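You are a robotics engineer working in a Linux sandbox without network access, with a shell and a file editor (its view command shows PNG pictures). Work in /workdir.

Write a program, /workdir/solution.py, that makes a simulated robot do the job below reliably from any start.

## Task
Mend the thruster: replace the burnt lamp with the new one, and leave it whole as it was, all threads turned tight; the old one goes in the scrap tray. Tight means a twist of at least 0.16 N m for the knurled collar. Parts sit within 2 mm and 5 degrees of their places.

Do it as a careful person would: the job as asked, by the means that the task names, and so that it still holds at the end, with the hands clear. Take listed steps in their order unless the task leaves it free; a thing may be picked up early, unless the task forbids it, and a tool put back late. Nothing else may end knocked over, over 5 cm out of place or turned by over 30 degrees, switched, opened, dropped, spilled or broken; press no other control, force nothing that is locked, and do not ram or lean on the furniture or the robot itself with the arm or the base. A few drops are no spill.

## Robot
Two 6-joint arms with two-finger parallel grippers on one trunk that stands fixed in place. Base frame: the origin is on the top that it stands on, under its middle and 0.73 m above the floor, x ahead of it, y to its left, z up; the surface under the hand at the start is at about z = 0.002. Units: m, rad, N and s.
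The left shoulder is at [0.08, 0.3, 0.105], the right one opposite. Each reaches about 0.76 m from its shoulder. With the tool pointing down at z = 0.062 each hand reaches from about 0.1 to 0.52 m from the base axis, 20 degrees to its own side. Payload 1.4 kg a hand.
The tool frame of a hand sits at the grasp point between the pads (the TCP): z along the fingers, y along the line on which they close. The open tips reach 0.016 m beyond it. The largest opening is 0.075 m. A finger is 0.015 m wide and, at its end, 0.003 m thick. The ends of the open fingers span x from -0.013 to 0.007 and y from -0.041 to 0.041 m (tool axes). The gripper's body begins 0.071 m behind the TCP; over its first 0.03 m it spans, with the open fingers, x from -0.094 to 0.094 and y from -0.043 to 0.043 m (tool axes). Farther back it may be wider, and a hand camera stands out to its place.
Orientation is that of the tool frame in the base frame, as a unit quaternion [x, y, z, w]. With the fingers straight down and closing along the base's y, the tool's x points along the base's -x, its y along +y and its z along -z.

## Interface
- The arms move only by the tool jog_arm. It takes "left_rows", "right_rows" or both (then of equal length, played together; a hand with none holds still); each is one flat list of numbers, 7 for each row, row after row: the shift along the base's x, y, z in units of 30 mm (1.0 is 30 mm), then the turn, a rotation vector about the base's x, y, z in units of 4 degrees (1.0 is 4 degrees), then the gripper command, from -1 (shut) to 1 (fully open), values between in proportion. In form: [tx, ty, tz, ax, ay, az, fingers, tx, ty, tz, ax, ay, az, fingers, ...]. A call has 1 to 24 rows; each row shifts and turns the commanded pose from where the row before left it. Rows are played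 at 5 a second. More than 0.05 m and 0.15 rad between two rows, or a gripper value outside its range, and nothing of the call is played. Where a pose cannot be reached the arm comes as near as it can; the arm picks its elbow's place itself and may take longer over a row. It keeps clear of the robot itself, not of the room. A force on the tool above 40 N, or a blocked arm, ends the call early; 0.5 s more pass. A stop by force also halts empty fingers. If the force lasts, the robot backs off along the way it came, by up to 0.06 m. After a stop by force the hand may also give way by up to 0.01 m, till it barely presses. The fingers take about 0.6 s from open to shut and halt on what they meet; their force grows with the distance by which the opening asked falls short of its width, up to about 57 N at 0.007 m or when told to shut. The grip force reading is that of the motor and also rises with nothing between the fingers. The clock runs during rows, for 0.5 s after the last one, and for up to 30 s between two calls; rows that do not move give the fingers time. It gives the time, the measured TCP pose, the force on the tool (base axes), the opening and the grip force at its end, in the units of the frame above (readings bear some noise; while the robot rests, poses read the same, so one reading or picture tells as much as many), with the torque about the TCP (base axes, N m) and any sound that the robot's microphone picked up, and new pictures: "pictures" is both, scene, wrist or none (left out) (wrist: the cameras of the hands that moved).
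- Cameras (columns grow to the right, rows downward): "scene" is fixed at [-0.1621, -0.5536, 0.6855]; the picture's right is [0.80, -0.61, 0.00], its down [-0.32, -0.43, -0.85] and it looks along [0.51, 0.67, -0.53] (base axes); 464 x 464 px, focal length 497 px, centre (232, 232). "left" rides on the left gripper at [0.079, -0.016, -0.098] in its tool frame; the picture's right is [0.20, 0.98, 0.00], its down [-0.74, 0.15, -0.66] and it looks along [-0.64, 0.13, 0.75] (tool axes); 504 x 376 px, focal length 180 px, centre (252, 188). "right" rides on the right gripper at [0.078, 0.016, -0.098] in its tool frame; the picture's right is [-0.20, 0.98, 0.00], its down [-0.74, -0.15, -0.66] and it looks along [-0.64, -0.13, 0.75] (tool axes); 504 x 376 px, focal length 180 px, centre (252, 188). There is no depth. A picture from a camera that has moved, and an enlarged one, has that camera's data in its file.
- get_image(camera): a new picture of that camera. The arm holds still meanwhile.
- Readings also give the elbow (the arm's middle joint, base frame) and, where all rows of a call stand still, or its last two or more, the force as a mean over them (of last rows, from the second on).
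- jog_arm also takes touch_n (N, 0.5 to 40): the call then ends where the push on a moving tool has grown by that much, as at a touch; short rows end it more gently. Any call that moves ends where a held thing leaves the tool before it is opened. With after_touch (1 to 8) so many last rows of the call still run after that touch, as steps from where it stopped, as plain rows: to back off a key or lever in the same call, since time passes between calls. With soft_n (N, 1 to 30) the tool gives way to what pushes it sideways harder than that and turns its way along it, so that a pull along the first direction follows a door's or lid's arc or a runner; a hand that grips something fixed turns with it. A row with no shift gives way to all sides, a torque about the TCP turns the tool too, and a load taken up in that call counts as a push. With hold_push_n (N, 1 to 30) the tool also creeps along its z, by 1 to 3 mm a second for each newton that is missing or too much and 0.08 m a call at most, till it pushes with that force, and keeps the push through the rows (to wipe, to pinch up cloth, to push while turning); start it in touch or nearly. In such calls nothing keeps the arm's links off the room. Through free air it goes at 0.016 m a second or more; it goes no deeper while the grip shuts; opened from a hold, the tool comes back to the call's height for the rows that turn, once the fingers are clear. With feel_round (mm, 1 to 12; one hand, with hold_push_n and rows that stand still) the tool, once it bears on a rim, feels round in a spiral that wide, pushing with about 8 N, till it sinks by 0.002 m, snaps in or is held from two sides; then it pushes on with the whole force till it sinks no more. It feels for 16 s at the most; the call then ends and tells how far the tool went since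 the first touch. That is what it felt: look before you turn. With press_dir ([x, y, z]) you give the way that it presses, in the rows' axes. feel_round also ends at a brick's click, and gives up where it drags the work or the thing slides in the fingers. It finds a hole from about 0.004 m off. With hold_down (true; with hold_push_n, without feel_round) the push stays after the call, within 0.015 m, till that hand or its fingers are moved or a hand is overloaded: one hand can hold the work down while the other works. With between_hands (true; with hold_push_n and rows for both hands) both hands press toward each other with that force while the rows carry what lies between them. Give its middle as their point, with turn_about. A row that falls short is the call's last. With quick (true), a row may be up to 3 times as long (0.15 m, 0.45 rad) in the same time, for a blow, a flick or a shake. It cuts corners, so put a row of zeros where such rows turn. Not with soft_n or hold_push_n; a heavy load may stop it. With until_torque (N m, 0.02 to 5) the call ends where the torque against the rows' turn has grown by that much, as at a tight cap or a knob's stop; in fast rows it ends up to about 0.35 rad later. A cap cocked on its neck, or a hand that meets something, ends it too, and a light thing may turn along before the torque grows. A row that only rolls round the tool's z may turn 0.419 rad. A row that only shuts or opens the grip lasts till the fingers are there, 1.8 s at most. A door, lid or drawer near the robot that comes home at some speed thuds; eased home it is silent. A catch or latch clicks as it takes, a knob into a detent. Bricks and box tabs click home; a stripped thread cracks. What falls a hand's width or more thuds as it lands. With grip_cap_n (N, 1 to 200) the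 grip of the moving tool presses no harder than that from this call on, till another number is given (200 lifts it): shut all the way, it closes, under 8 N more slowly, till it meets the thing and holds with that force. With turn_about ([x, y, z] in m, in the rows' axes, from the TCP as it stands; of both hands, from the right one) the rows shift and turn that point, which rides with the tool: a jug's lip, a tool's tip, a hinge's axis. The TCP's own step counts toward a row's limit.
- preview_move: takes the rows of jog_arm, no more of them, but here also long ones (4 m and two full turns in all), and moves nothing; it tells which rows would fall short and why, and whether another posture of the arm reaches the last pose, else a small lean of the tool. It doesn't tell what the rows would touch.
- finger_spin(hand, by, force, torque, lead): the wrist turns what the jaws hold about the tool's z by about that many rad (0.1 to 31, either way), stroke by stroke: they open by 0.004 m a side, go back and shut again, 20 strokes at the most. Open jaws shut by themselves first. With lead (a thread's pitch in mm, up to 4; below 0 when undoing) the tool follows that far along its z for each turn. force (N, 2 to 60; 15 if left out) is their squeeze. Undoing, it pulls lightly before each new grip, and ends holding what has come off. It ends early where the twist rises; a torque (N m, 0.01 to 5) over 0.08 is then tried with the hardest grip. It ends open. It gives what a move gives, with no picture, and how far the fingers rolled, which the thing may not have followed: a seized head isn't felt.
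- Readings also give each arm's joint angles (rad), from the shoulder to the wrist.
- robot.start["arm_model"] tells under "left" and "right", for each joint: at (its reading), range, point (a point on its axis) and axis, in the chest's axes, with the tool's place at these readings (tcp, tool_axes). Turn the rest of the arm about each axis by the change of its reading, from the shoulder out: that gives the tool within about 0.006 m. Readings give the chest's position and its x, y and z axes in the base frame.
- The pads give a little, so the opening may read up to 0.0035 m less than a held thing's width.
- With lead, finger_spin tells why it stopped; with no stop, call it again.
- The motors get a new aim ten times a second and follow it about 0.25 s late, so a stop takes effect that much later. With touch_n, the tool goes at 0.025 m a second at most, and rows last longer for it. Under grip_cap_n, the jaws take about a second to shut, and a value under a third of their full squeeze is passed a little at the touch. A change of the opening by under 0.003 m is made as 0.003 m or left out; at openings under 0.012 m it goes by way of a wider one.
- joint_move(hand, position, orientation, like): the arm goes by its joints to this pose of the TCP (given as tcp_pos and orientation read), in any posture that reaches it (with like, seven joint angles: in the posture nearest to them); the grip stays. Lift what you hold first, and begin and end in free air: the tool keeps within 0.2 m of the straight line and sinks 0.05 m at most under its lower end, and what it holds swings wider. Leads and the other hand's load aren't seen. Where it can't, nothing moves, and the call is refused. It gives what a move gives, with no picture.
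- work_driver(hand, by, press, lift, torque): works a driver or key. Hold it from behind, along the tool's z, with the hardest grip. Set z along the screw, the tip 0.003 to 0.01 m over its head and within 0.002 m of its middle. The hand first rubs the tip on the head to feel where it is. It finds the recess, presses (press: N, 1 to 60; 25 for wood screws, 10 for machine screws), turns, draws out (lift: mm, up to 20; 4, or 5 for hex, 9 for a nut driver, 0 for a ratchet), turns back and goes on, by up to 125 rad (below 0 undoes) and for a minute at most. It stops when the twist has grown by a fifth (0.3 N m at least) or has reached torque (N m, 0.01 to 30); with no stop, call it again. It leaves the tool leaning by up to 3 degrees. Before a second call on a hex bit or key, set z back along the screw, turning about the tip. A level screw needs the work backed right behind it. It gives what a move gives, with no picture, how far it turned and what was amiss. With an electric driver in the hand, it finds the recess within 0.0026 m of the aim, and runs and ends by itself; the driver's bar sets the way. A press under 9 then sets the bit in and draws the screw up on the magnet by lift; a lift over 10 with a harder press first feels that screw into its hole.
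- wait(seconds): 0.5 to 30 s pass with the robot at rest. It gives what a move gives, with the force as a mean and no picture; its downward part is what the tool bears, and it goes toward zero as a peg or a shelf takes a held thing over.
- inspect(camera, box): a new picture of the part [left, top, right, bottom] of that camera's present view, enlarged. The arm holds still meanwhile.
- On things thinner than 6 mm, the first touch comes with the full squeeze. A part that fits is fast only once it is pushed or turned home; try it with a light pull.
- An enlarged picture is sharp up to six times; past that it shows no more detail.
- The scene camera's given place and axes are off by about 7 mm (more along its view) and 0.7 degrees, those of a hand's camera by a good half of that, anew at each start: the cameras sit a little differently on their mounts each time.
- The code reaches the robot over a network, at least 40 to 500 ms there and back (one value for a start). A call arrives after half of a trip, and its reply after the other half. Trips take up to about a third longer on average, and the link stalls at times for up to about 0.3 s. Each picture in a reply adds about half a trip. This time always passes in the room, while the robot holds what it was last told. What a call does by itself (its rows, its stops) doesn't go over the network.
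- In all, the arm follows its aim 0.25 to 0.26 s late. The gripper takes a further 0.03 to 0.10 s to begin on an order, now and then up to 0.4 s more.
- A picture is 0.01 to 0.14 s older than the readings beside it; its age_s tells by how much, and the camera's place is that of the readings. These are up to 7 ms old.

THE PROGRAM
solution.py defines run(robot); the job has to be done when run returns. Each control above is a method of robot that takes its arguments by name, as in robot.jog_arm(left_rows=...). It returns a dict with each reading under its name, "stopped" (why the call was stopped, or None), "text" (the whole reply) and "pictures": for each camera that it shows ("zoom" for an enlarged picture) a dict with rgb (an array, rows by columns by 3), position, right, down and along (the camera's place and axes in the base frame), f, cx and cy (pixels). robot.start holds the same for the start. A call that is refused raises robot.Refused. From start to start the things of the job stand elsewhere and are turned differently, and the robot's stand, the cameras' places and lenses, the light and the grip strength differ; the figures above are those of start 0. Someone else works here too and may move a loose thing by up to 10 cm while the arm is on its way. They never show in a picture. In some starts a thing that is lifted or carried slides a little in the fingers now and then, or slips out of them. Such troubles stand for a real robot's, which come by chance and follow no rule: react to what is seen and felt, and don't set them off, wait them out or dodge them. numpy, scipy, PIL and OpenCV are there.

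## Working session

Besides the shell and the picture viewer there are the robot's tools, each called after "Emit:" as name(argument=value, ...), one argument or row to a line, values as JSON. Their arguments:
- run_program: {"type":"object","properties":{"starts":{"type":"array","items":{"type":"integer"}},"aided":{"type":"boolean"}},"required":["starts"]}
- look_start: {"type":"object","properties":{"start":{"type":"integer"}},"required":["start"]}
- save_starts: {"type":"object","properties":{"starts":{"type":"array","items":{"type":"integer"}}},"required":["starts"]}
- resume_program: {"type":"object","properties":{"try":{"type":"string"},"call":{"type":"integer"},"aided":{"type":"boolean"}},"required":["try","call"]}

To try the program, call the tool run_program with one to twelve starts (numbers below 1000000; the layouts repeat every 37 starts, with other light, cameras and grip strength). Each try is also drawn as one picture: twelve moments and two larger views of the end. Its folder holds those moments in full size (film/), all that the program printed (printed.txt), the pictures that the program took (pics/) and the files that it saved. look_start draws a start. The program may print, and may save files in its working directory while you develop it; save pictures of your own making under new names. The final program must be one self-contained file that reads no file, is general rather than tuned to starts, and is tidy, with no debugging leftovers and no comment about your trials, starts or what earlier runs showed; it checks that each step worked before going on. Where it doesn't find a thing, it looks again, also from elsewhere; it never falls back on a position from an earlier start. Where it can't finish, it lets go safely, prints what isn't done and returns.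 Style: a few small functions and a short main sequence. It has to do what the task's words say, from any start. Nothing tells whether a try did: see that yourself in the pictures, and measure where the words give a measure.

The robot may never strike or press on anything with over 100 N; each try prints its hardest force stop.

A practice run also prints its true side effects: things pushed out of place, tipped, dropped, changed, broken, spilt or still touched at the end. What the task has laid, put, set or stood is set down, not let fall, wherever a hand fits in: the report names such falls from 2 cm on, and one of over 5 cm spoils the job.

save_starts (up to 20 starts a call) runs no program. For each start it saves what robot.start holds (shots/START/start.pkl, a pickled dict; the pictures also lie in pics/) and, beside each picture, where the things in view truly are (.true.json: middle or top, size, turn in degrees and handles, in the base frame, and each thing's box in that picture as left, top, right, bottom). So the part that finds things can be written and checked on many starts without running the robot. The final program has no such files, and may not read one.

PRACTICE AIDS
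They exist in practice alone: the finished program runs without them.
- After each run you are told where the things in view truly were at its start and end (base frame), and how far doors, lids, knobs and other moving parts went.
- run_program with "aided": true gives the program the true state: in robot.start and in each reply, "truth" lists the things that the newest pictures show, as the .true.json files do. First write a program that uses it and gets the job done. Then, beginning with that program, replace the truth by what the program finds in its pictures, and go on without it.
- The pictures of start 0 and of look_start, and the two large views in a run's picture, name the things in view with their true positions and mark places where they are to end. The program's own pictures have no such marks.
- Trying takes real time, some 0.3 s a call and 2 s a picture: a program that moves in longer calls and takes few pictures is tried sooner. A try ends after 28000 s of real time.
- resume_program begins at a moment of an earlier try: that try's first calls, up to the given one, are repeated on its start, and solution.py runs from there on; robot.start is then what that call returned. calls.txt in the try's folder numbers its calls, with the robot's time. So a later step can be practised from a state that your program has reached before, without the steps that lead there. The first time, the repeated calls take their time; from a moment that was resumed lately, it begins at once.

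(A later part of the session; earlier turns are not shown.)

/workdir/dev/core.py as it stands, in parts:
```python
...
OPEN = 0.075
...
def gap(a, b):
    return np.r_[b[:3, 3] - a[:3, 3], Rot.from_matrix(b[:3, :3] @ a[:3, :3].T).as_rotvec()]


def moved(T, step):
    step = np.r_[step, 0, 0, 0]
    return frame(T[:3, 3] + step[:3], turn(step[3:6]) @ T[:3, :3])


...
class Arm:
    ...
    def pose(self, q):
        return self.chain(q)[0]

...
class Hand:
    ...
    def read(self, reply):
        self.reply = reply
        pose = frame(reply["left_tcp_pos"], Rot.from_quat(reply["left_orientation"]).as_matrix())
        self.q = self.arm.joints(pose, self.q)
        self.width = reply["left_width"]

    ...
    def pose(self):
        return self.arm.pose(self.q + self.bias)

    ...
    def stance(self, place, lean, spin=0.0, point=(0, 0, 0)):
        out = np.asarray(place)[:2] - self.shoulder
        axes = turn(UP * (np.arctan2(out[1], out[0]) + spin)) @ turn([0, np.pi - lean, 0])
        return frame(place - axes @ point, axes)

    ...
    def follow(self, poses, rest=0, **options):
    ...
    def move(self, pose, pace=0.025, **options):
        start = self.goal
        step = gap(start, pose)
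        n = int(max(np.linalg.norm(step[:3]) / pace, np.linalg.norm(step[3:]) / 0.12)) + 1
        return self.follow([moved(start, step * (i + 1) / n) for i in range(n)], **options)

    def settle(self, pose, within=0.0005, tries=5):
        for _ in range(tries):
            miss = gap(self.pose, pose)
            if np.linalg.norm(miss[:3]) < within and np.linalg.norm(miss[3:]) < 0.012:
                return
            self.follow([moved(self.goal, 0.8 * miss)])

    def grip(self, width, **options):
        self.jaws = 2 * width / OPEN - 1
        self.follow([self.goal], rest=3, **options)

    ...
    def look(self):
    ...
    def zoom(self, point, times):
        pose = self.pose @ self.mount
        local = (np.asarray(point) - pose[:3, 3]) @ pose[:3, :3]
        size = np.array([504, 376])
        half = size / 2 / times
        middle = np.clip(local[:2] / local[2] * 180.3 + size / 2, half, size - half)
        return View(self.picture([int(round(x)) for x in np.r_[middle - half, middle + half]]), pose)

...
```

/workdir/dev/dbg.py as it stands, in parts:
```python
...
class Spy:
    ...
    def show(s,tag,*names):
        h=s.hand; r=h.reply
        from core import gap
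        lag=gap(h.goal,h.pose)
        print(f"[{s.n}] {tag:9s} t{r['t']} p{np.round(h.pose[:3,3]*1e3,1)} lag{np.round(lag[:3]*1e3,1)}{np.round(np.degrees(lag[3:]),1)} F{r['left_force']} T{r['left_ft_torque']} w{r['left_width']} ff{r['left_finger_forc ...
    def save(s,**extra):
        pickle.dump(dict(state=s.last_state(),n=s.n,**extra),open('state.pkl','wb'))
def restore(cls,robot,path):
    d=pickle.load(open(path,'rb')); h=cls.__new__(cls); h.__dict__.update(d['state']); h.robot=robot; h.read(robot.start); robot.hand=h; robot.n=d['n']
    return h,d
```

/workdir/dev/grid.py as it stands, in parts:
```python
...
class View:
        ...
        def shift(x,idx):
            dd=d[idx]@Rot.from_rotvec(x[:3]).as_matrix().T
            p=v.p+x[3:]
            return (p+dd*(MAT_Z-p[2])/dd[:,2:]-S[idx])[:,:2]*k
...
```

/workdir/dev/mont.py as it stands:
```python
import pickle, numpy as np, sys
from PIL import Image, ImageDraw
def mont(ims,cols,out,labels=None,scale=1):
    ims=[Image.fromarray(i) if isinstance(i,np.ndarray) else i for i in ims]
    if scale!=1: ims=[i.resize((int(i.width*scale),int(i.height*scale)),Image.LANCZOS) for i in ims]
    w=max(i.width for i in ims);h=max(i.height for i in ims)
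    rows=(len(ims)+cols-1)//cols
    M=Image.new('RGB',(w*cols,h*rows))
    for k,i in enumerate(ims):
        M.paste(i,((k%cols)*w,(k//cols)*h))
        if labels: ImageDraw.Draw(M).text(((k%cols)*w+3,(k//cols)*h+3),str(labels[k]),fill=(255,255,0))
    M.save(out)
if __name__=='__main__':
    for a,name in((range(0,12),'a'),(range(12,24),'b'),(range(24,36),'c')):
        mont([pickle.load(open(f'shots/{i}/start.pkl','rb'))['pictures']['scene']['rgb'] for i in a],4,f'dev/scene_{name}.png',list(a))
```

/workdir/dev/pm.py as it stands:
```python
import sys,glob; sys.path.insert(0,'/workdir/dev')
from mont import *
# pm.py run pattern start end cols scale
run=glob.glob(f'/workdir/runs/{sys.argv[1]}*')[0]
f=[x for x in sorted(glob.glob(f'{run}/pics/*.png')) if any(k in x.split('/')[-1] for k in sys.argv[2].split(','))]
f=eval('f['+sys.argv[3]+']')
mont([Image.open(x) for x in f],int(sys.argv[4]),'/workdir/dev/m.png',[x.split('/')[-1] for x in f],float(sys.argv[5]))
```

View /workdir/dev/m.png

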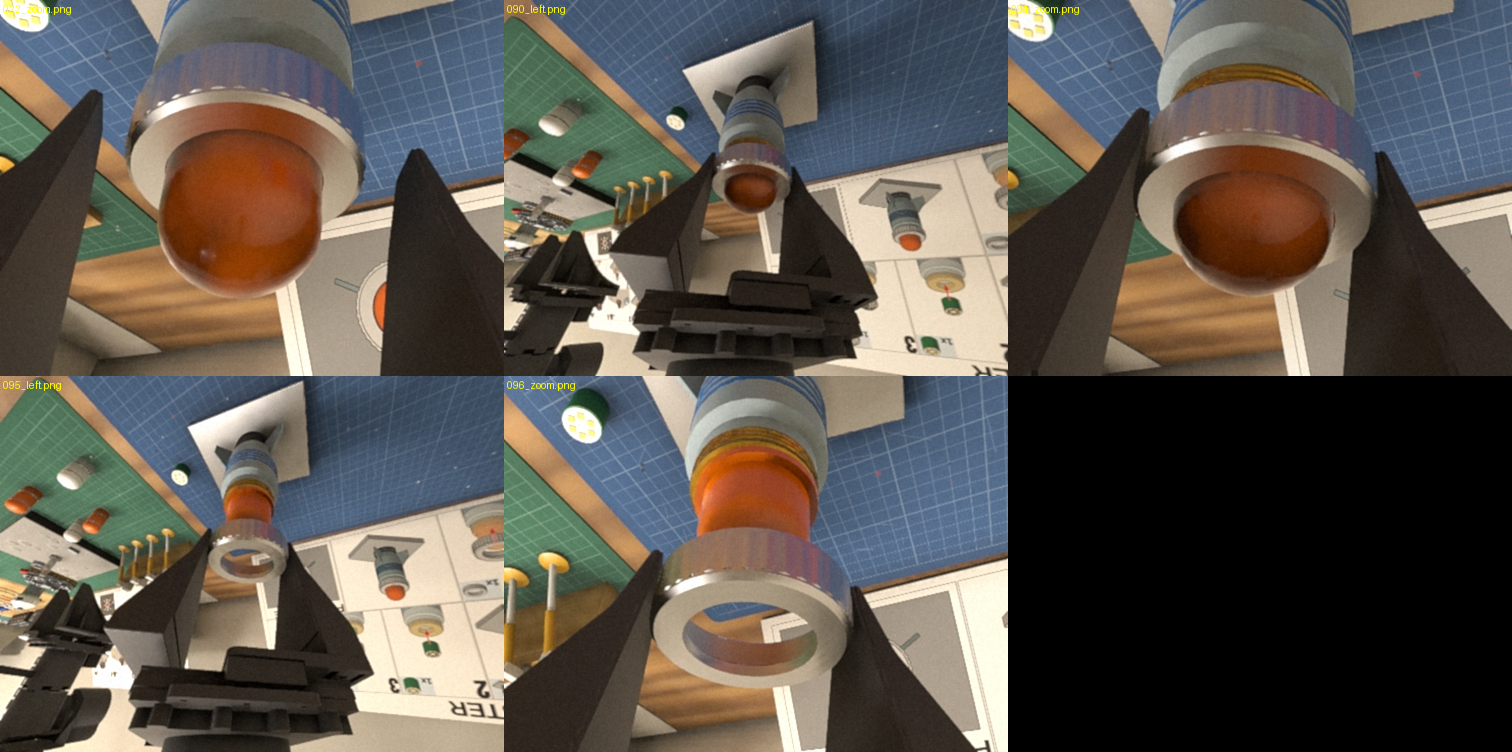

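```bash
cd /workdir; tail -3 runs/010_start0/calls.txt; sed -i "s/    def save(s,\*\*extra):/    def save(s,name='state',**extra):/; s/open('state.pkl','wb')/open(name+'.pkl','wb')/" dev/dbg.py
cat > solution.py <<'E'
import sys; sys.path.insert(0,'/workdir/dev')
from core import *
from dbg import *
rad=np.radians
def run(robot):
    robot=Spy(robot); h,d=restore(Hand,robot,'/workdir/runs/010_start0/state.pkl')
    c=d['c']; L=rad(15); PAD=np.array([0,0,0.016])
    def go(xy,z,pace=0.025,**kw): 
        T=h.stance(np.r_[xy[:2],z],L,0,PAD); h.move(T,pace,**kw); return T
    spots=[np.array(x) for x in ([0.45,0.22],[0.40,0.33],[0.46,0.30])]
    def park(xy,z,*names):
        go(xy,0.175); robot.show('over',*names)
        T=go(xy,z+0.025); v=h.look(); h.settle(T); robot.show('low',*names); h.zoom((h.pose@[0,0,0.01,1])[:3],3)
        go(xy,z-0.01,0.004,touch_n=3); robot.show('touch',*names)
        h.grip(OPEN); robot.show('open',*names)
        h.move(h.stance(np.r_[xy,0.06],L,0,PAD),0.015); robot.show('up',*names); h.look(); h.zoom(np.r_[xy,0.01],5)
        go(xy,0.175)
    park(spots[0],0.005,'collar')
    T=go(c,0.165); h.look(); h.settle(T); h.zoom(c+[0,0,0.015],4)
    T=go(c,0.121,0.012); h.look(); h.settle(T); robot.show('at','dome'); h.zoom(c+[0,0,0.015],3)
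    h.grip(0,grip_cap_n=12); robot.show('grip','dome')
    go(c,0.135,0.005); robot.show('lift','dome'); h.zoom(c+[0,0,0.015],3)
    go(c,0.165,0.01); h.look(); robot.show('lift','dome'); h.zoom(c+[0,0,0.03],2.5); h.zoom(c+[0,0,0.01],6)
    print([t for t in robot.truth if abs(t.get('centre',[0,9])[1]-0.08)<0.03])
    park(spots[1],0.009,'dome')
    T=go(c,0.15); h.look(); h.settle(T); h.zoom(c+[0,0,0.01],5)
    print([t for t in robot.truth if abs(t.get('centre',[0,9])[1]-0.08)<0.03])
    robot.save(c=c)
E
```

```text
71 170.4 s jog_arm
72 170.8 s get_image
73 171.7 s inspect
```

Emit:
resume_program(
  try="runs/010_start0",
  call=73,
  aided=true,
)

```text
start 0: the program ran to its end; ended at 252 s after 59 calls; force stops 0; side effects: none; picture: runs/011_start0/film.png
truly, at the start (base frame, m): thruster body middle [0.353, 0.081, 0.058], turned -97.0 degrees; lamp middle [0.339, -0.018, 0.012], turned 142.0 degrees; thruster dome middle [0.353, 0.081, 0.132], turned -97.0 degrees; knurled collar middle [0.353, 0.081, 0.114], turned -97.0 degrees; scrap top [0.3, 0.283, 0.006], turned -90.0 degrees; landing leg middle [0.441, -0.263, 0.044], turned 180.0 degrees; landing leg middle [0.441, -0.219, 0.044], turned -180.0 degrees; white fuel tank middle [0.34, -0.262, 0.024], turned -90.0 degrees; orange fuel tank middle [0.34, -0.202, 0.024], turned -90.0 degrees; scrap tray middle [0.3, 0.283, 0.013], turned -90.0 degrees; landing leg middle [0.441, -0.175, 0.044], turned -180.0 degrees; moon base middle [0.37, -0.412, 0.037], turned -90.0 degrees; orange fuel tank middle [0.27, -0.262, 0.024], turned -90.0 degrees; landing leg middle [0.441, -0.131, 0.044], turned -180.0 degrees; leaflet middle [0.64, 0.198, 0.133], turned -89.0 degrees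; leaflet middle [0.644, -0.442, 0.133], turned -90.0 degrees
truly, at the end (base frame, m): thruster body middle [0.353, 0.081, 0.058], turned -97.0 degrees; lamp middle [0.339, -0.018, 0.012], turned 142.0 degrees; vane cage middle [0.353, 0.082, 0.125], turned -98.0 degrees; thruster dome middle [0.402, 0.333, 0.02], turned -57.0 degrees; knurled collar middle [0.454, 0.224, 0.01], turned -17.0 degrees; scrap top [0.3, 0.283, 0.006], turned -90.0 degrees; landing leg middle [0.441, -0.263, 0.044], turned 180.0 degrees; landing leg middle [0.441, -0.219, 0.044], turned -180.0 degrees; white fuel tank middle [0.34, -0.262, 0.024], turned -90.0 degrees; orange fuel tank middle [0.34, -0.202, 0.024], turned -90.0 degrees; landing leg middle [0.441, -0.175, 0.044], turned -180.0 degrees; moon base middle [0.37, -0.412, 0.037], turned -90.0 degrees; orange fuel tank middle [0.27, -0.262, 0.024], turned -90.0 degrees; landing leg middle [0.441, -0.131, 0.044], turned -180.0 degrees; white fuel tank middle [0.28, -0.137, 0.024], turned -90.0 degrees; scrap tray middle [0.3, 0.283, 0.013], turned -90.0 degrees
137.5] lag[-1.   0.5  0.3][-0.1  0.4 -0.3] F[-0.3, -0.5, 0.1] T[-0.01, 0.01, 0.03] w0.0751 ff0.0 dome[0.353, 0.082, 0.132]y-99t0
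[105] grip      t216.0 p[349.6  83.4 137.3] lag[-0.8  0.2  0. ][ 0.1  0.4 -0.4] F[-0.7, -0.1, 0.1] T[0.01, -0.01, 0.0] w0.0352 ff11.1 dome[0.354, 0.083, 0.132]y-99t0
[106] lift      t217.6 p[350.   84.  149.6] lag[ 0.3  0.5 -0.9][ 0.1  0.1 -0.2] F[-1.7, 1.4, -1.6] T[-0.04, -0.04, 0.0] w0.0352 ff11.7 dome[0.353, 0.083, 0.144]y-99t0
[109] lift      t219.6 p[348.   83.8 179.5] lag[-0.4  0.6 -0.8][ 0.1  0.2 -0.3] F[-1.7, 0.9, -1.1] T[-0.03, -0.01, 0.02] w0.0352 ff11.9 dome[0.352, 0.084, 0.173]y-99t0
[{'name': 'thruster body', 'centre': [0.353, 0.081, 0.058], 'size': [0.12, 0.09, 0.112], 'yaw': -97.0, 'tilt': 0, 'foot_top_z': [0.002, 0.114]}, {'name': 'vane cage', 'centre': [0.353, 0.082, 0.125], 'size': [0.03, 0.03, 0.022], 'yaw': -98.0, 'tilt': 0, 'foot_top_z': [0.114, 0.136]}, {'name': 'thruster dome', 'centre': [0.352, 0.084, 0.173], 'size': [0.042, 0.042, 0.035], 'yaw': -99.0, 'tilt': 0, 'foot_top_z': [0.156, 0.191]}]
[112] over      t224.8 p[394.6 328.7 190.1] lag[-1.3 -0.9 -0.3][-0.1  0.2 -0. ] F[-0.8, 0.3, -0.8] T[0.01, -0.01, 0.02] w0.0352 ff12.4 dome[0.395, 0.343, 0.187]y-57t1
[119] low       t233.5 p[397.1 329.9  49.9] lag[-0.4 -0.3 -1.2][-0.1  0.6 -0.3] F[0.9, 0.7, 0.0] T[-0.02, 0.0, 0.03] w0.0352 ff11.9 dome[0.402, 0.334, 0.043]y-57t0
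   [121] jog_arm: stopped in row 9 (left hand): the force on the tool changed by as much as was asked; the commanded pose now lies on the row's line, as far along as the tool got stopped in row 9 (left hand): the force on the tool changed by as much as was asked; the commanded pose now lies on the row's line, as far along as the tool got
[121] touch     t236.9 p[397.1 328.7  26.3] lag[0. 0. 0.][0. 0. 0.] F[0.3, -0.1, -0.2] T[-0.01, 0.0, -0.02] w0.0352 ff11.8 dome[0.402, 0.333, 0.02]y-57t0
[122] open      t238.8 p[396.2 329.   25.8] lag[-0.9  0.3 -0.5][ 0.   0.5 -0.2] F[-0.1, 0.1, 0.0] T[0.0, -0.07, -0.01] w0.0751 ff0.2 dome[0.402, 0.333, 0.02]y-57t0
[123] up        t240.5 p[395.3 329.4  72.1] lag[-0.5 -0.2 -3.3][-0.1  0.7 -0.1] F[-0.6, -0.6, 0.5] T[0.02, -0.02, 0.01] w0.0751 ff0.0 dome[0.402, 0.333, 0.02]y-57t0
[{'name': 'thruster body', 'centre': [0.353, 0.081, 0.058], 'size': [0.12, 0.09, 0.112], 'yaw': -97.0, 'tilt': 0, 'foot_top_z': [0.002, 0.114]}, {'name': 'vane cage', 'centre': [0.353, 0.082, 0.125], 'size': [0.03, 0.03, 0.022], 'yaw': -98.0, 'tilt': 0, 'foot_top_z': [0.114, 0.136]}]
```

```bash
cd /workdir; cat runs/011_start0/printed.txt | head -10 | cut -c1-220; python3 dev/pm.py 011 zoom -10: 4 1
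```

```text
[74] over      t174.2 p[444.  220.9 183.7] lag[-1.9  0.1 -6.8][0.  0.2 0. ] F[-1.5, 0.7, -3.1] T[0.03, 0.0, 0.04] w0.0544 ff16.3 collar[0.447, 0.231, 0.178]y-18t0
[81] low       t183.0 p[446.3 222.2  46.3] lag[-1.7  1.6 -9.7][0.2 0.6 0.1] F[-1.1, -0.2, -1.4] T[-0.01, 0.0, 0.02] w0.0544 ff16.2 collar[0.453, 0.224, 0.042]y-17t1
   [83] jog_arm: stopped in row 10 (left hand): the force on the tool changed by as much as was asked; the commanded pose now lies on the row's line, as far along as the tool got stopped in row 10 (left hand): the force 
[83] touch     t186.5 p[446.4 221.   21.3] lag[0. 0. 0.][0. 0. 0.] F[-1.2, -0.1, -0.3] T[0.01, 0.0, 0.0] w0.0544 ff16.0 collar[0.454, 0.224, 0.016]y-17t0
[84] open      t188.4 p[446.5 221.5  21.7] lag[0.1 0.5 0.4][ 0.   0.1 -0. ] F[-0.3, -0.4, -1.1] T[-0.01, -0.01, 0.04] w0.0751 ff0.0 collar[0.454, 0.224, 0.01]y-17t0
[85] up        t190.1 p[445.3 221.   71.2] lag[-0.7  0.2 -4.2][ 0.1  0.7 -0.1] F[-2.0, 0.1, -1.4] T[0.01, -0.05, -0.01] w0.0751 ff0.0 collar[0.454, 0.224, 0.01]y-17t0
[103] at        t210.9 p[349.4  83.8 137.5] lag[-1.   0.5  0.3][-0.1  0.4 -0.3] F[-0.3, -0.5, 0.1] T[-0.01, 0.01, 0.03] w0.0751 ff0.0 dome[0.353, 0.082, 0.132]y-99t0
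[105] grip      t216.0 p[349.6  83.4 137.3] lag[-0.8  0.2  0. ][ 0.1  0.4 -0.4] F[-0.7, -0.1, 0.1] T[0.01, -0.01, 0.0] w0.0352 ff11.1 dome[0.354, 0.083, 0.132]y-99t0
[106] lift      t217.6 p[350.   84.  149.6] lag[ 0.3  0.5 -0.9][ 0.1  0.1 -0.2] F[-1.7, 1.4, -1.6] T[-0.04, -0.04, 0.0] w0.0352 ff11.7 dome[0.353, 0.083, 0.144]y-99t0
[109] lift      t219.6 p[348.   83.8 179.5] lag[-0.4  0.6 -0.8][ 0.1  0.2 -0.3] F[-1.7, 0.9, -1.1] T[-0.03, -0.01, 0.02] w0.0352 ff11.9 dome[0.352, 0.084, 0.173]y-99t0
```

View /workdir/dev/m.png

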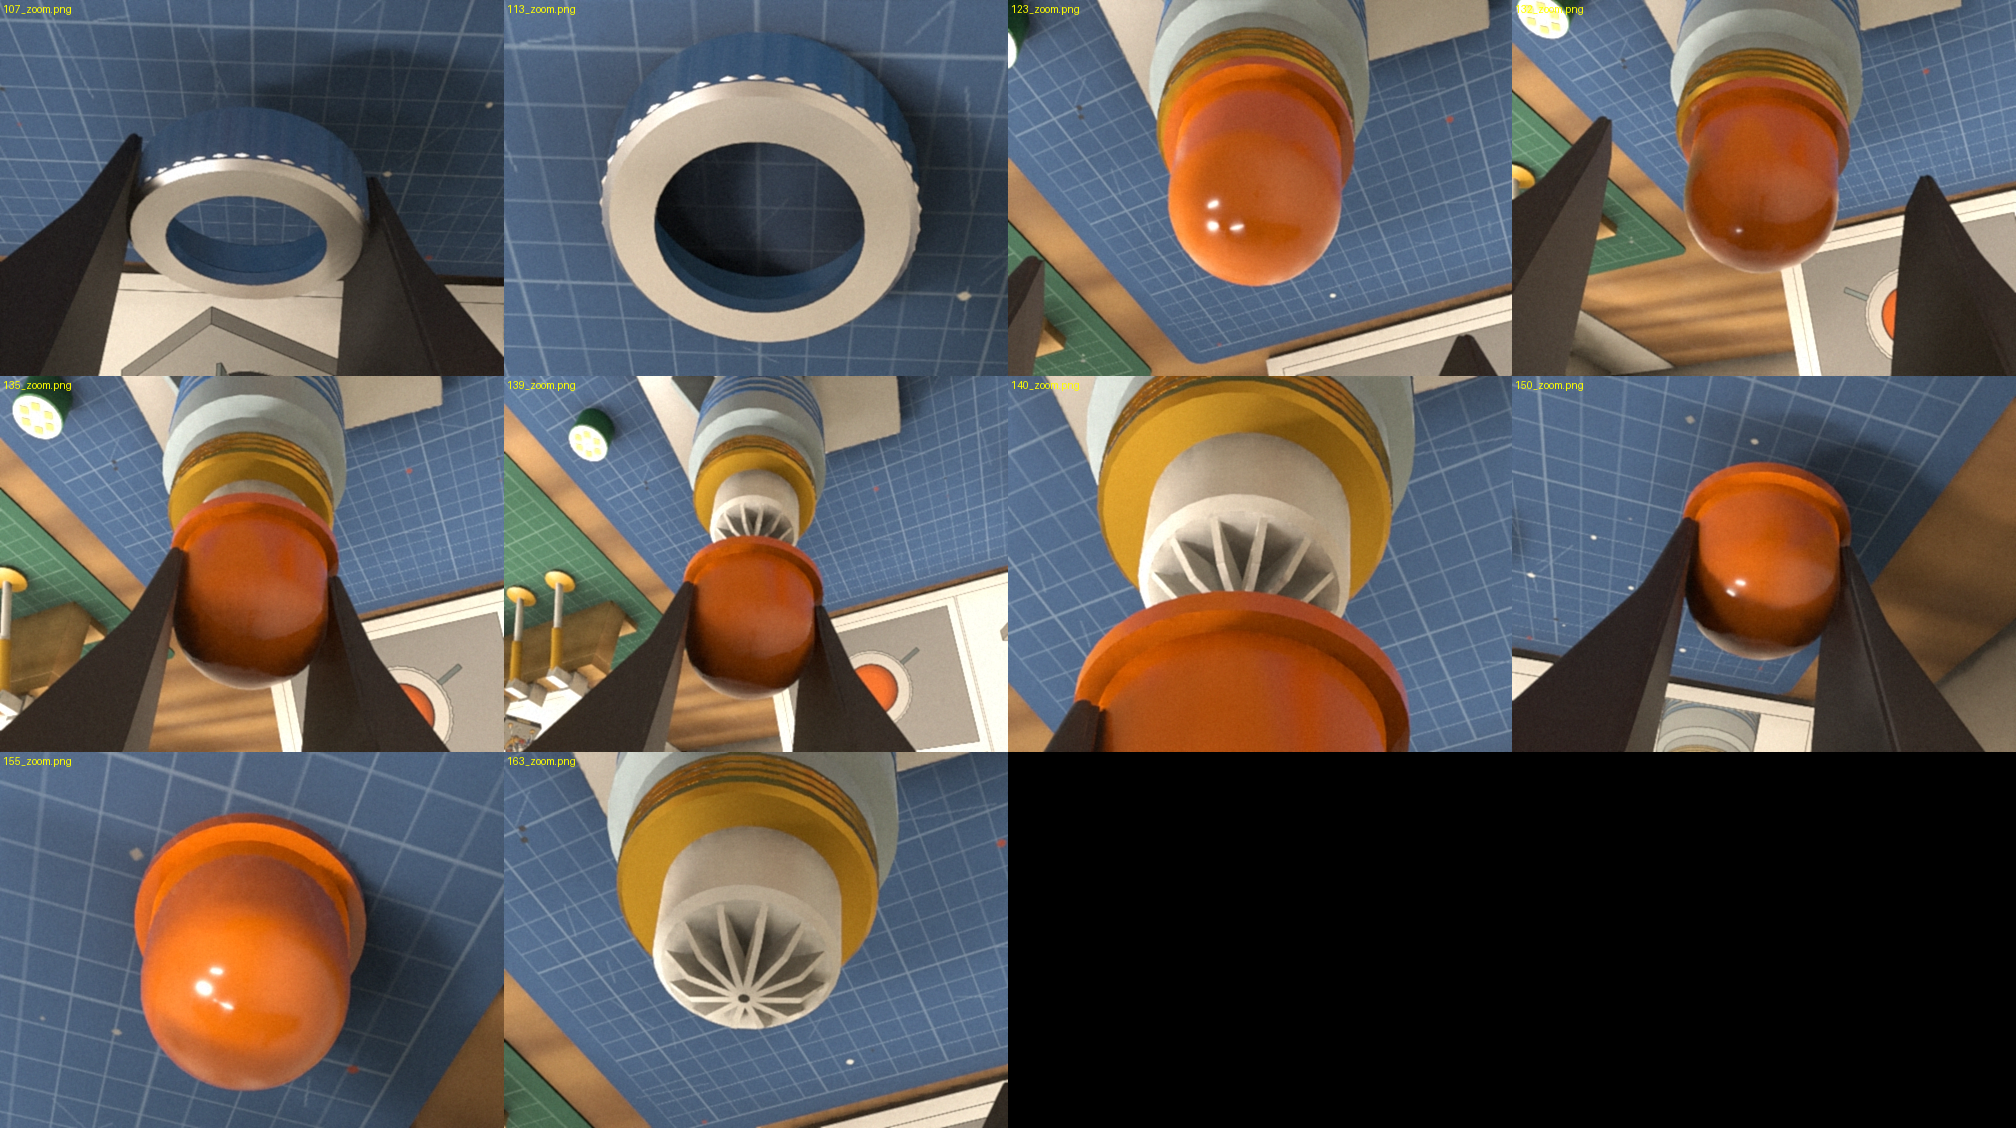

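```bash
cd /workdir; tail -1 runs/011_start0/calls.txt; python3 - <<'E'
s=open('dev/core.py').read()
s=s.replace('''        start = self.goal
        step = gap(start, pose)''','''        start, self.aim = self.pose, self.q
        step = gap(start, pose)''')
a=s.index('    def settle'); b=s.index('    def grip')
s=s[:a]+'''    def shift(self, step, pace=0.005, **options):
        start, n = self.goal, int(np.linalg.norm(step) / pace) + 1
        return self.follow([moved(start, np.multiply(step, (i + 1) / n)) for i in range(n)], **options)

    def settle(self, pose, within=0.0005, tries=10):
        for k in range(tries):
            miss = gap(self.pose, pose)
            if np.linalg.norm(miss[:2]) < within and abs(miss[2]) < 2 * within and np.linalg.norm(miss[3:]) < 0.012:
                break
            self.follow([moved(self.goal, miss * [1, 1, 1, 0.7, 0.7, 0.7])])
        print('   settle', k, (miss[:3] * 1e3).round(1))

'''+s[b:]
open('dev/core.py','w').write(s)
E
cat > solution.py <<'E'
import sys; sys.path.insert(0,'/workdir/dev')
from core import *
from dbg import *
rad=np.radians
def run(robot):
    robot=Spy(robot); h,d=restore(Hand,robot,'/workdir/runs/011_start0/state.pkl')
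    c=d['c']; L=rad(15); PAD=np.array([0,0,0.016])
    def go(xy,z,pace=0.025,**kw): 
        T=h.stance(np.r_[xy[:2],z],L,0,PAD); h.move(T,pace,**kw); return T
    def park(xy,z,*names):
        go(xy,0.175); robot.show('over',*names)
        T=go(xy,z+0.025); v=h.look(); h.settle(T); robot.show('low',*names); h.zoom((h.pose@[0,0,0.01,1])[:3],4)
        go(xy,z-0.003,0.004); robot.show('touch',*names)
        h.grip(OPEN); robot.show('open',*names)
        h.move(h.stance(np.r_[xy,0.06],L,0,PAD),0.015); robot.show('up',*names); h.look(); h.zoom(np.r_[xy,0.01],6)
        go(xy,0.175)
    T=go(c,0.1175,0.012); h.look(); h.settle(T); robot.show('at','cage'); h.zoom(c+[0,0,0.01],4)
    h.grip(0,grip_cap_n=12); robot.show('grip','cage')
    h.shift([0,0,0.02]); robot.show('lift','cage'); h.zoom(c+[0,0,0.015],4)
    go(c,0.165,0.01); h.look(); robot.show('lift','cage'); h.zoom(c+[0,0,0.01],6)
    print([t for t in robot.truth if abs(t.get('centre',[0,9])[1]-0.08)<0.03])
    park(np.array([0.42,0.28]),0.0055,'cage')
    T=go(c,0.14); h.look(); h.settle(T); h.zoom(c+[0,0,0.005],6)
    T=go(c,0.1165,0.012); h.look(); h.settle(T); robot.show('at','lamp'); h.zoom(c+[0,0,0.005],4)
    h.grip(0,grip_cap_n=15); robot.show('grip','lamp')
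    for i in range(4):
        h.shift([0,0,0.005]); robot.show('lift','lamp')
    h.zoom(c+[0,0,0.015],4)
    go(c,0.15,0.01); h.look(); robot.show('lift','lamp'); h.zoom(c+[0,0,0.0],6)
    robot.save(c=c)
E
```

```text
132 252.1 s inspect
```

Emit:
resume_program(
  try="runs/011_start0",
  call=132,
  aided=true,
)

```text
start 0: the program ran to its end; ended at 313 s after 43 calls; force stops 0; side effects: ep burnt is still touched; picture: runs/012_start0/film.png
truly, at the start (base frame, m): thruster body middle [0.353, 0.081, 0.058], turned -97.0 degrees; lamp middle [0.339, -0.018, 0.012], turned 142.0 degrees; thruster dome middle [0.353, 0.081, 0.132], turned -97.0 degrees; knurled collar middle [0.353, 0.081, 0.114], turned -97.0 degrees; scrap top [0.3, 0.283, 0.006], turned -90.0 degrees; landing leg middle [0.441, -0.263, 0.044], turned 180.0 degrees; landing leg middle [0.441, -0.219, 0.044], turned -180.0 degrees; white fuel tank middle [0.34, -0.262, 0.024], turned -90.0 degrees; orange fuel tank middle [0.34, -0.202, 0.024], turned -90.0 degrees; scrap tray middle [0.3, 0.283, 0.013], turned -90.0 degrees; landing leg middle [0.441, -0.175, 0.044], turned -180.0 degrees; moon base middle [0.37, -0.412, 0.037], turned -90.0 degrees; orange fuel tank middle [0.27, -0.262, 0.024], turned -90.0 degrees; landing leg middle [0.441, -0.131, 0.044], turned -180.0 degrees; leaflet middle [0.64, 0.198, 0.133], turned -89.0 degrees; leaflet middle [0.644, -0.442, 0.133], turned -90.0 degrees
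truly, at the end (base frame, m): thruster body middle [0.353, 0.081, 0.058], turned -97.0 degrees; lamp middle [0.339, -0.018, 0.012], turned 142.0 degrees; vane cage middle [0.421, 0.283, 0.013], turned -64.0 degrees; thruster dome middle [0.401, 0.34, 0.02], turned -59.0 degrees; knurled collar middle [0.454, 0.224, 0.01], turned -17.0 degrees; burnt lamp middle [0.353, 0.085, 0.145], turned -97.0 degrees; scrap top [0.3, 0.283, 0.006], turned -90.0 degrees; landing leg middle [0.441, -0.263, 0.044], turned 180.0 degrees; landing leg middle [0.441, -0.219, 0.044], turned -180.0 degrees; white fuel tank middle [0.34, -0.262, 0.024], turned -90.0 degrees; orange fuel tank middle [0.34, -0.202, 0.024], turned -90.0 degrees; landing leg middle [0.441, -0.175, 0.044], turned -180.0 degrees; moon base middle [0.37, -0.412, 0.037], turned -90.0 degrees; orange fuel tank middle [0.27, -0.262, 0.024], turned -90.0 degrees; landing leg middle [0.441, -0.131, 0.044], turned -180.0 degrees; white fuel tank middle [0.28, -0.137, 0.024], turned -90.0 degrees
98.0, 'tilt': 0, 'foot_top_z': [0.161, 0.183]}, {'name': 'burnt lamp', 'centre': [0.353, 0.081, 0.115], 'size': [0.02, 0.02, 0.019], 'yaw': -98.0, 'tilt': 0, 'foot_top_z': [0.105, 0.124]}]
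[142] over      t268.4 p[415.9 280.1 190.7] lag[ 0.  -0.1  0.3][ 0.5 -0.   0.4] F[-0.9, -0.5, -1.3] T[0.01, 0.03, -0.04] w0.0296 ff14.0 cage[0.418, 0.292, 0.183]y-64t1
   settle 2 [ 0.3 -0.1  0.7]
[146] low       t273.6 p[415.6 280.3  45.3] lag[1.3 0.4 0.2][-0.2 -0.4 -0.4] F[-2.1, -0.1, -0.9] T[-0.01, 0.02, -0.01] w0.0296 ff13.7 cage[0.421, 0.284, 0.036]y-65t0
[148] touch     t276.5 p[415.5 279.8  22.6] lag[-0.4 -0.4  4.7][-0.1  0.1  0.2] F[-2.4, 0.1, 3.8] T[0.01, -0.06, 0.01] w0.0296 ff14.0 cage[0.421, 0.283, 0.013]y-64t0
[149] open      t278.5 p[416.4 276.5  22.2] lag[ 0.5 -3.7  4.2][-1.   0.1 -0.1] F[0.1, -1.1, 2.1] T[0.06, 0.07, 0.0] w0.0747 ff0.0 cage[0.421, 0.283, 0.013]y-64t0
[150] up        t280.2 p[413.6 282.4  67. ] lag[-2.3  2.1 -8.5][0.7 1.  0.1] F[-1.2, 0.7, -0.9] T[-0.06, -0.01, -0.01] w0.0751 ff0.1 cage[0.421, 0.283, 0.013]y-64t0
   settle 2 [ 0.4 -0.1  0.5]
   settle 5 [-0.1  0.2 -0.3]
[165] at        t298.1 p[349.8  83.2 132.3] lag[-0.4  0.5 -1.4][ 0.   0.3 -0.2] F[0.4, -0.6, 0.2] T[0.0, 0.01, -0.02] w0.0751 ff0.0 lamp[0.339, -0.018, 0.012]y142t0 lamp[0.353, 0.081, 0.115]y-98t0
[167] grip      t304.2 p[348.8  81.5 135. ] lag[-1.5 -1.3  1.4][-0.7  0.4 -0.2] F[-0.1, -0.6, -0.1] T[-0.01, 0.01, -0.01] w0.0189 ff14.9 lamp[0.339, -0.018, 0.012]y142t0 lamp[0.353, 0.081, 0.115]y-98t1
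[168] lift      t305.5 p[349.1  82.  138.5] lag[-1.1 -0.7 -0.1][-0.7  0.3 -0.1] F[-0.9, 1.4, -0.8] T[-0.03, 0.0, 0.03] w0.0189 ff14.6 lamp[0.339, -0.018, 0.012]y142t0 lamp[0.353, 0.081, 0.118]y-98t1
[169] lift      t306.8 p[349.2  81.7 144.1] lag[-1.  -1.1  0.4][-0.9  0.2 -0.2] F[0.1, 0.1, -0.1] T[0.03, 0.0, -0.03] w0.0189 ff15.0 lamp[0.339, -0.018, 0.012]y142t0 lamp[0.353, 0.081, 0.124]y-98t1
[170] lift      t308.2 p[348.7  82.1 149.9] lag[-1.5 -0.7  1.3][-0.9  0.2 -0.2] F[-0.7, 0.0, -0.8] T[-0.01, 0.01, 0.0] w0.0189 ff14.9 lamp[0.339, -0.018, 0.012]y142t0 lamp[0.352, 0.082, 0.13]y-98t1
[171] lift      t309.5 p[349.   81.7 155.1] lag[-1.3 -1.   1.4][-0.9  0.2 -0.2] F[-1.4, 0.3, -1.1] T[0.02, -0.01, -0.02] w0.0189 ff15.1 lamp[0.339, -0.018, 0.012]y142t0 lamp[0.353, 0.082, 0.135]y-98t1
[174] lift      t311.3 p[349.   84.8 164.7] lag[-0.1  0.8 -0.3][ 0.2 -0.2  0.1] F[0.0, 0.6, -0.5] T[-0.02, -0.05, -0.01] w0.0189 ff15.1 lamp[0.339, -0.018, 0.012]y142t0 lamp[0.353, 0.085, 0.145]y-97t0
```

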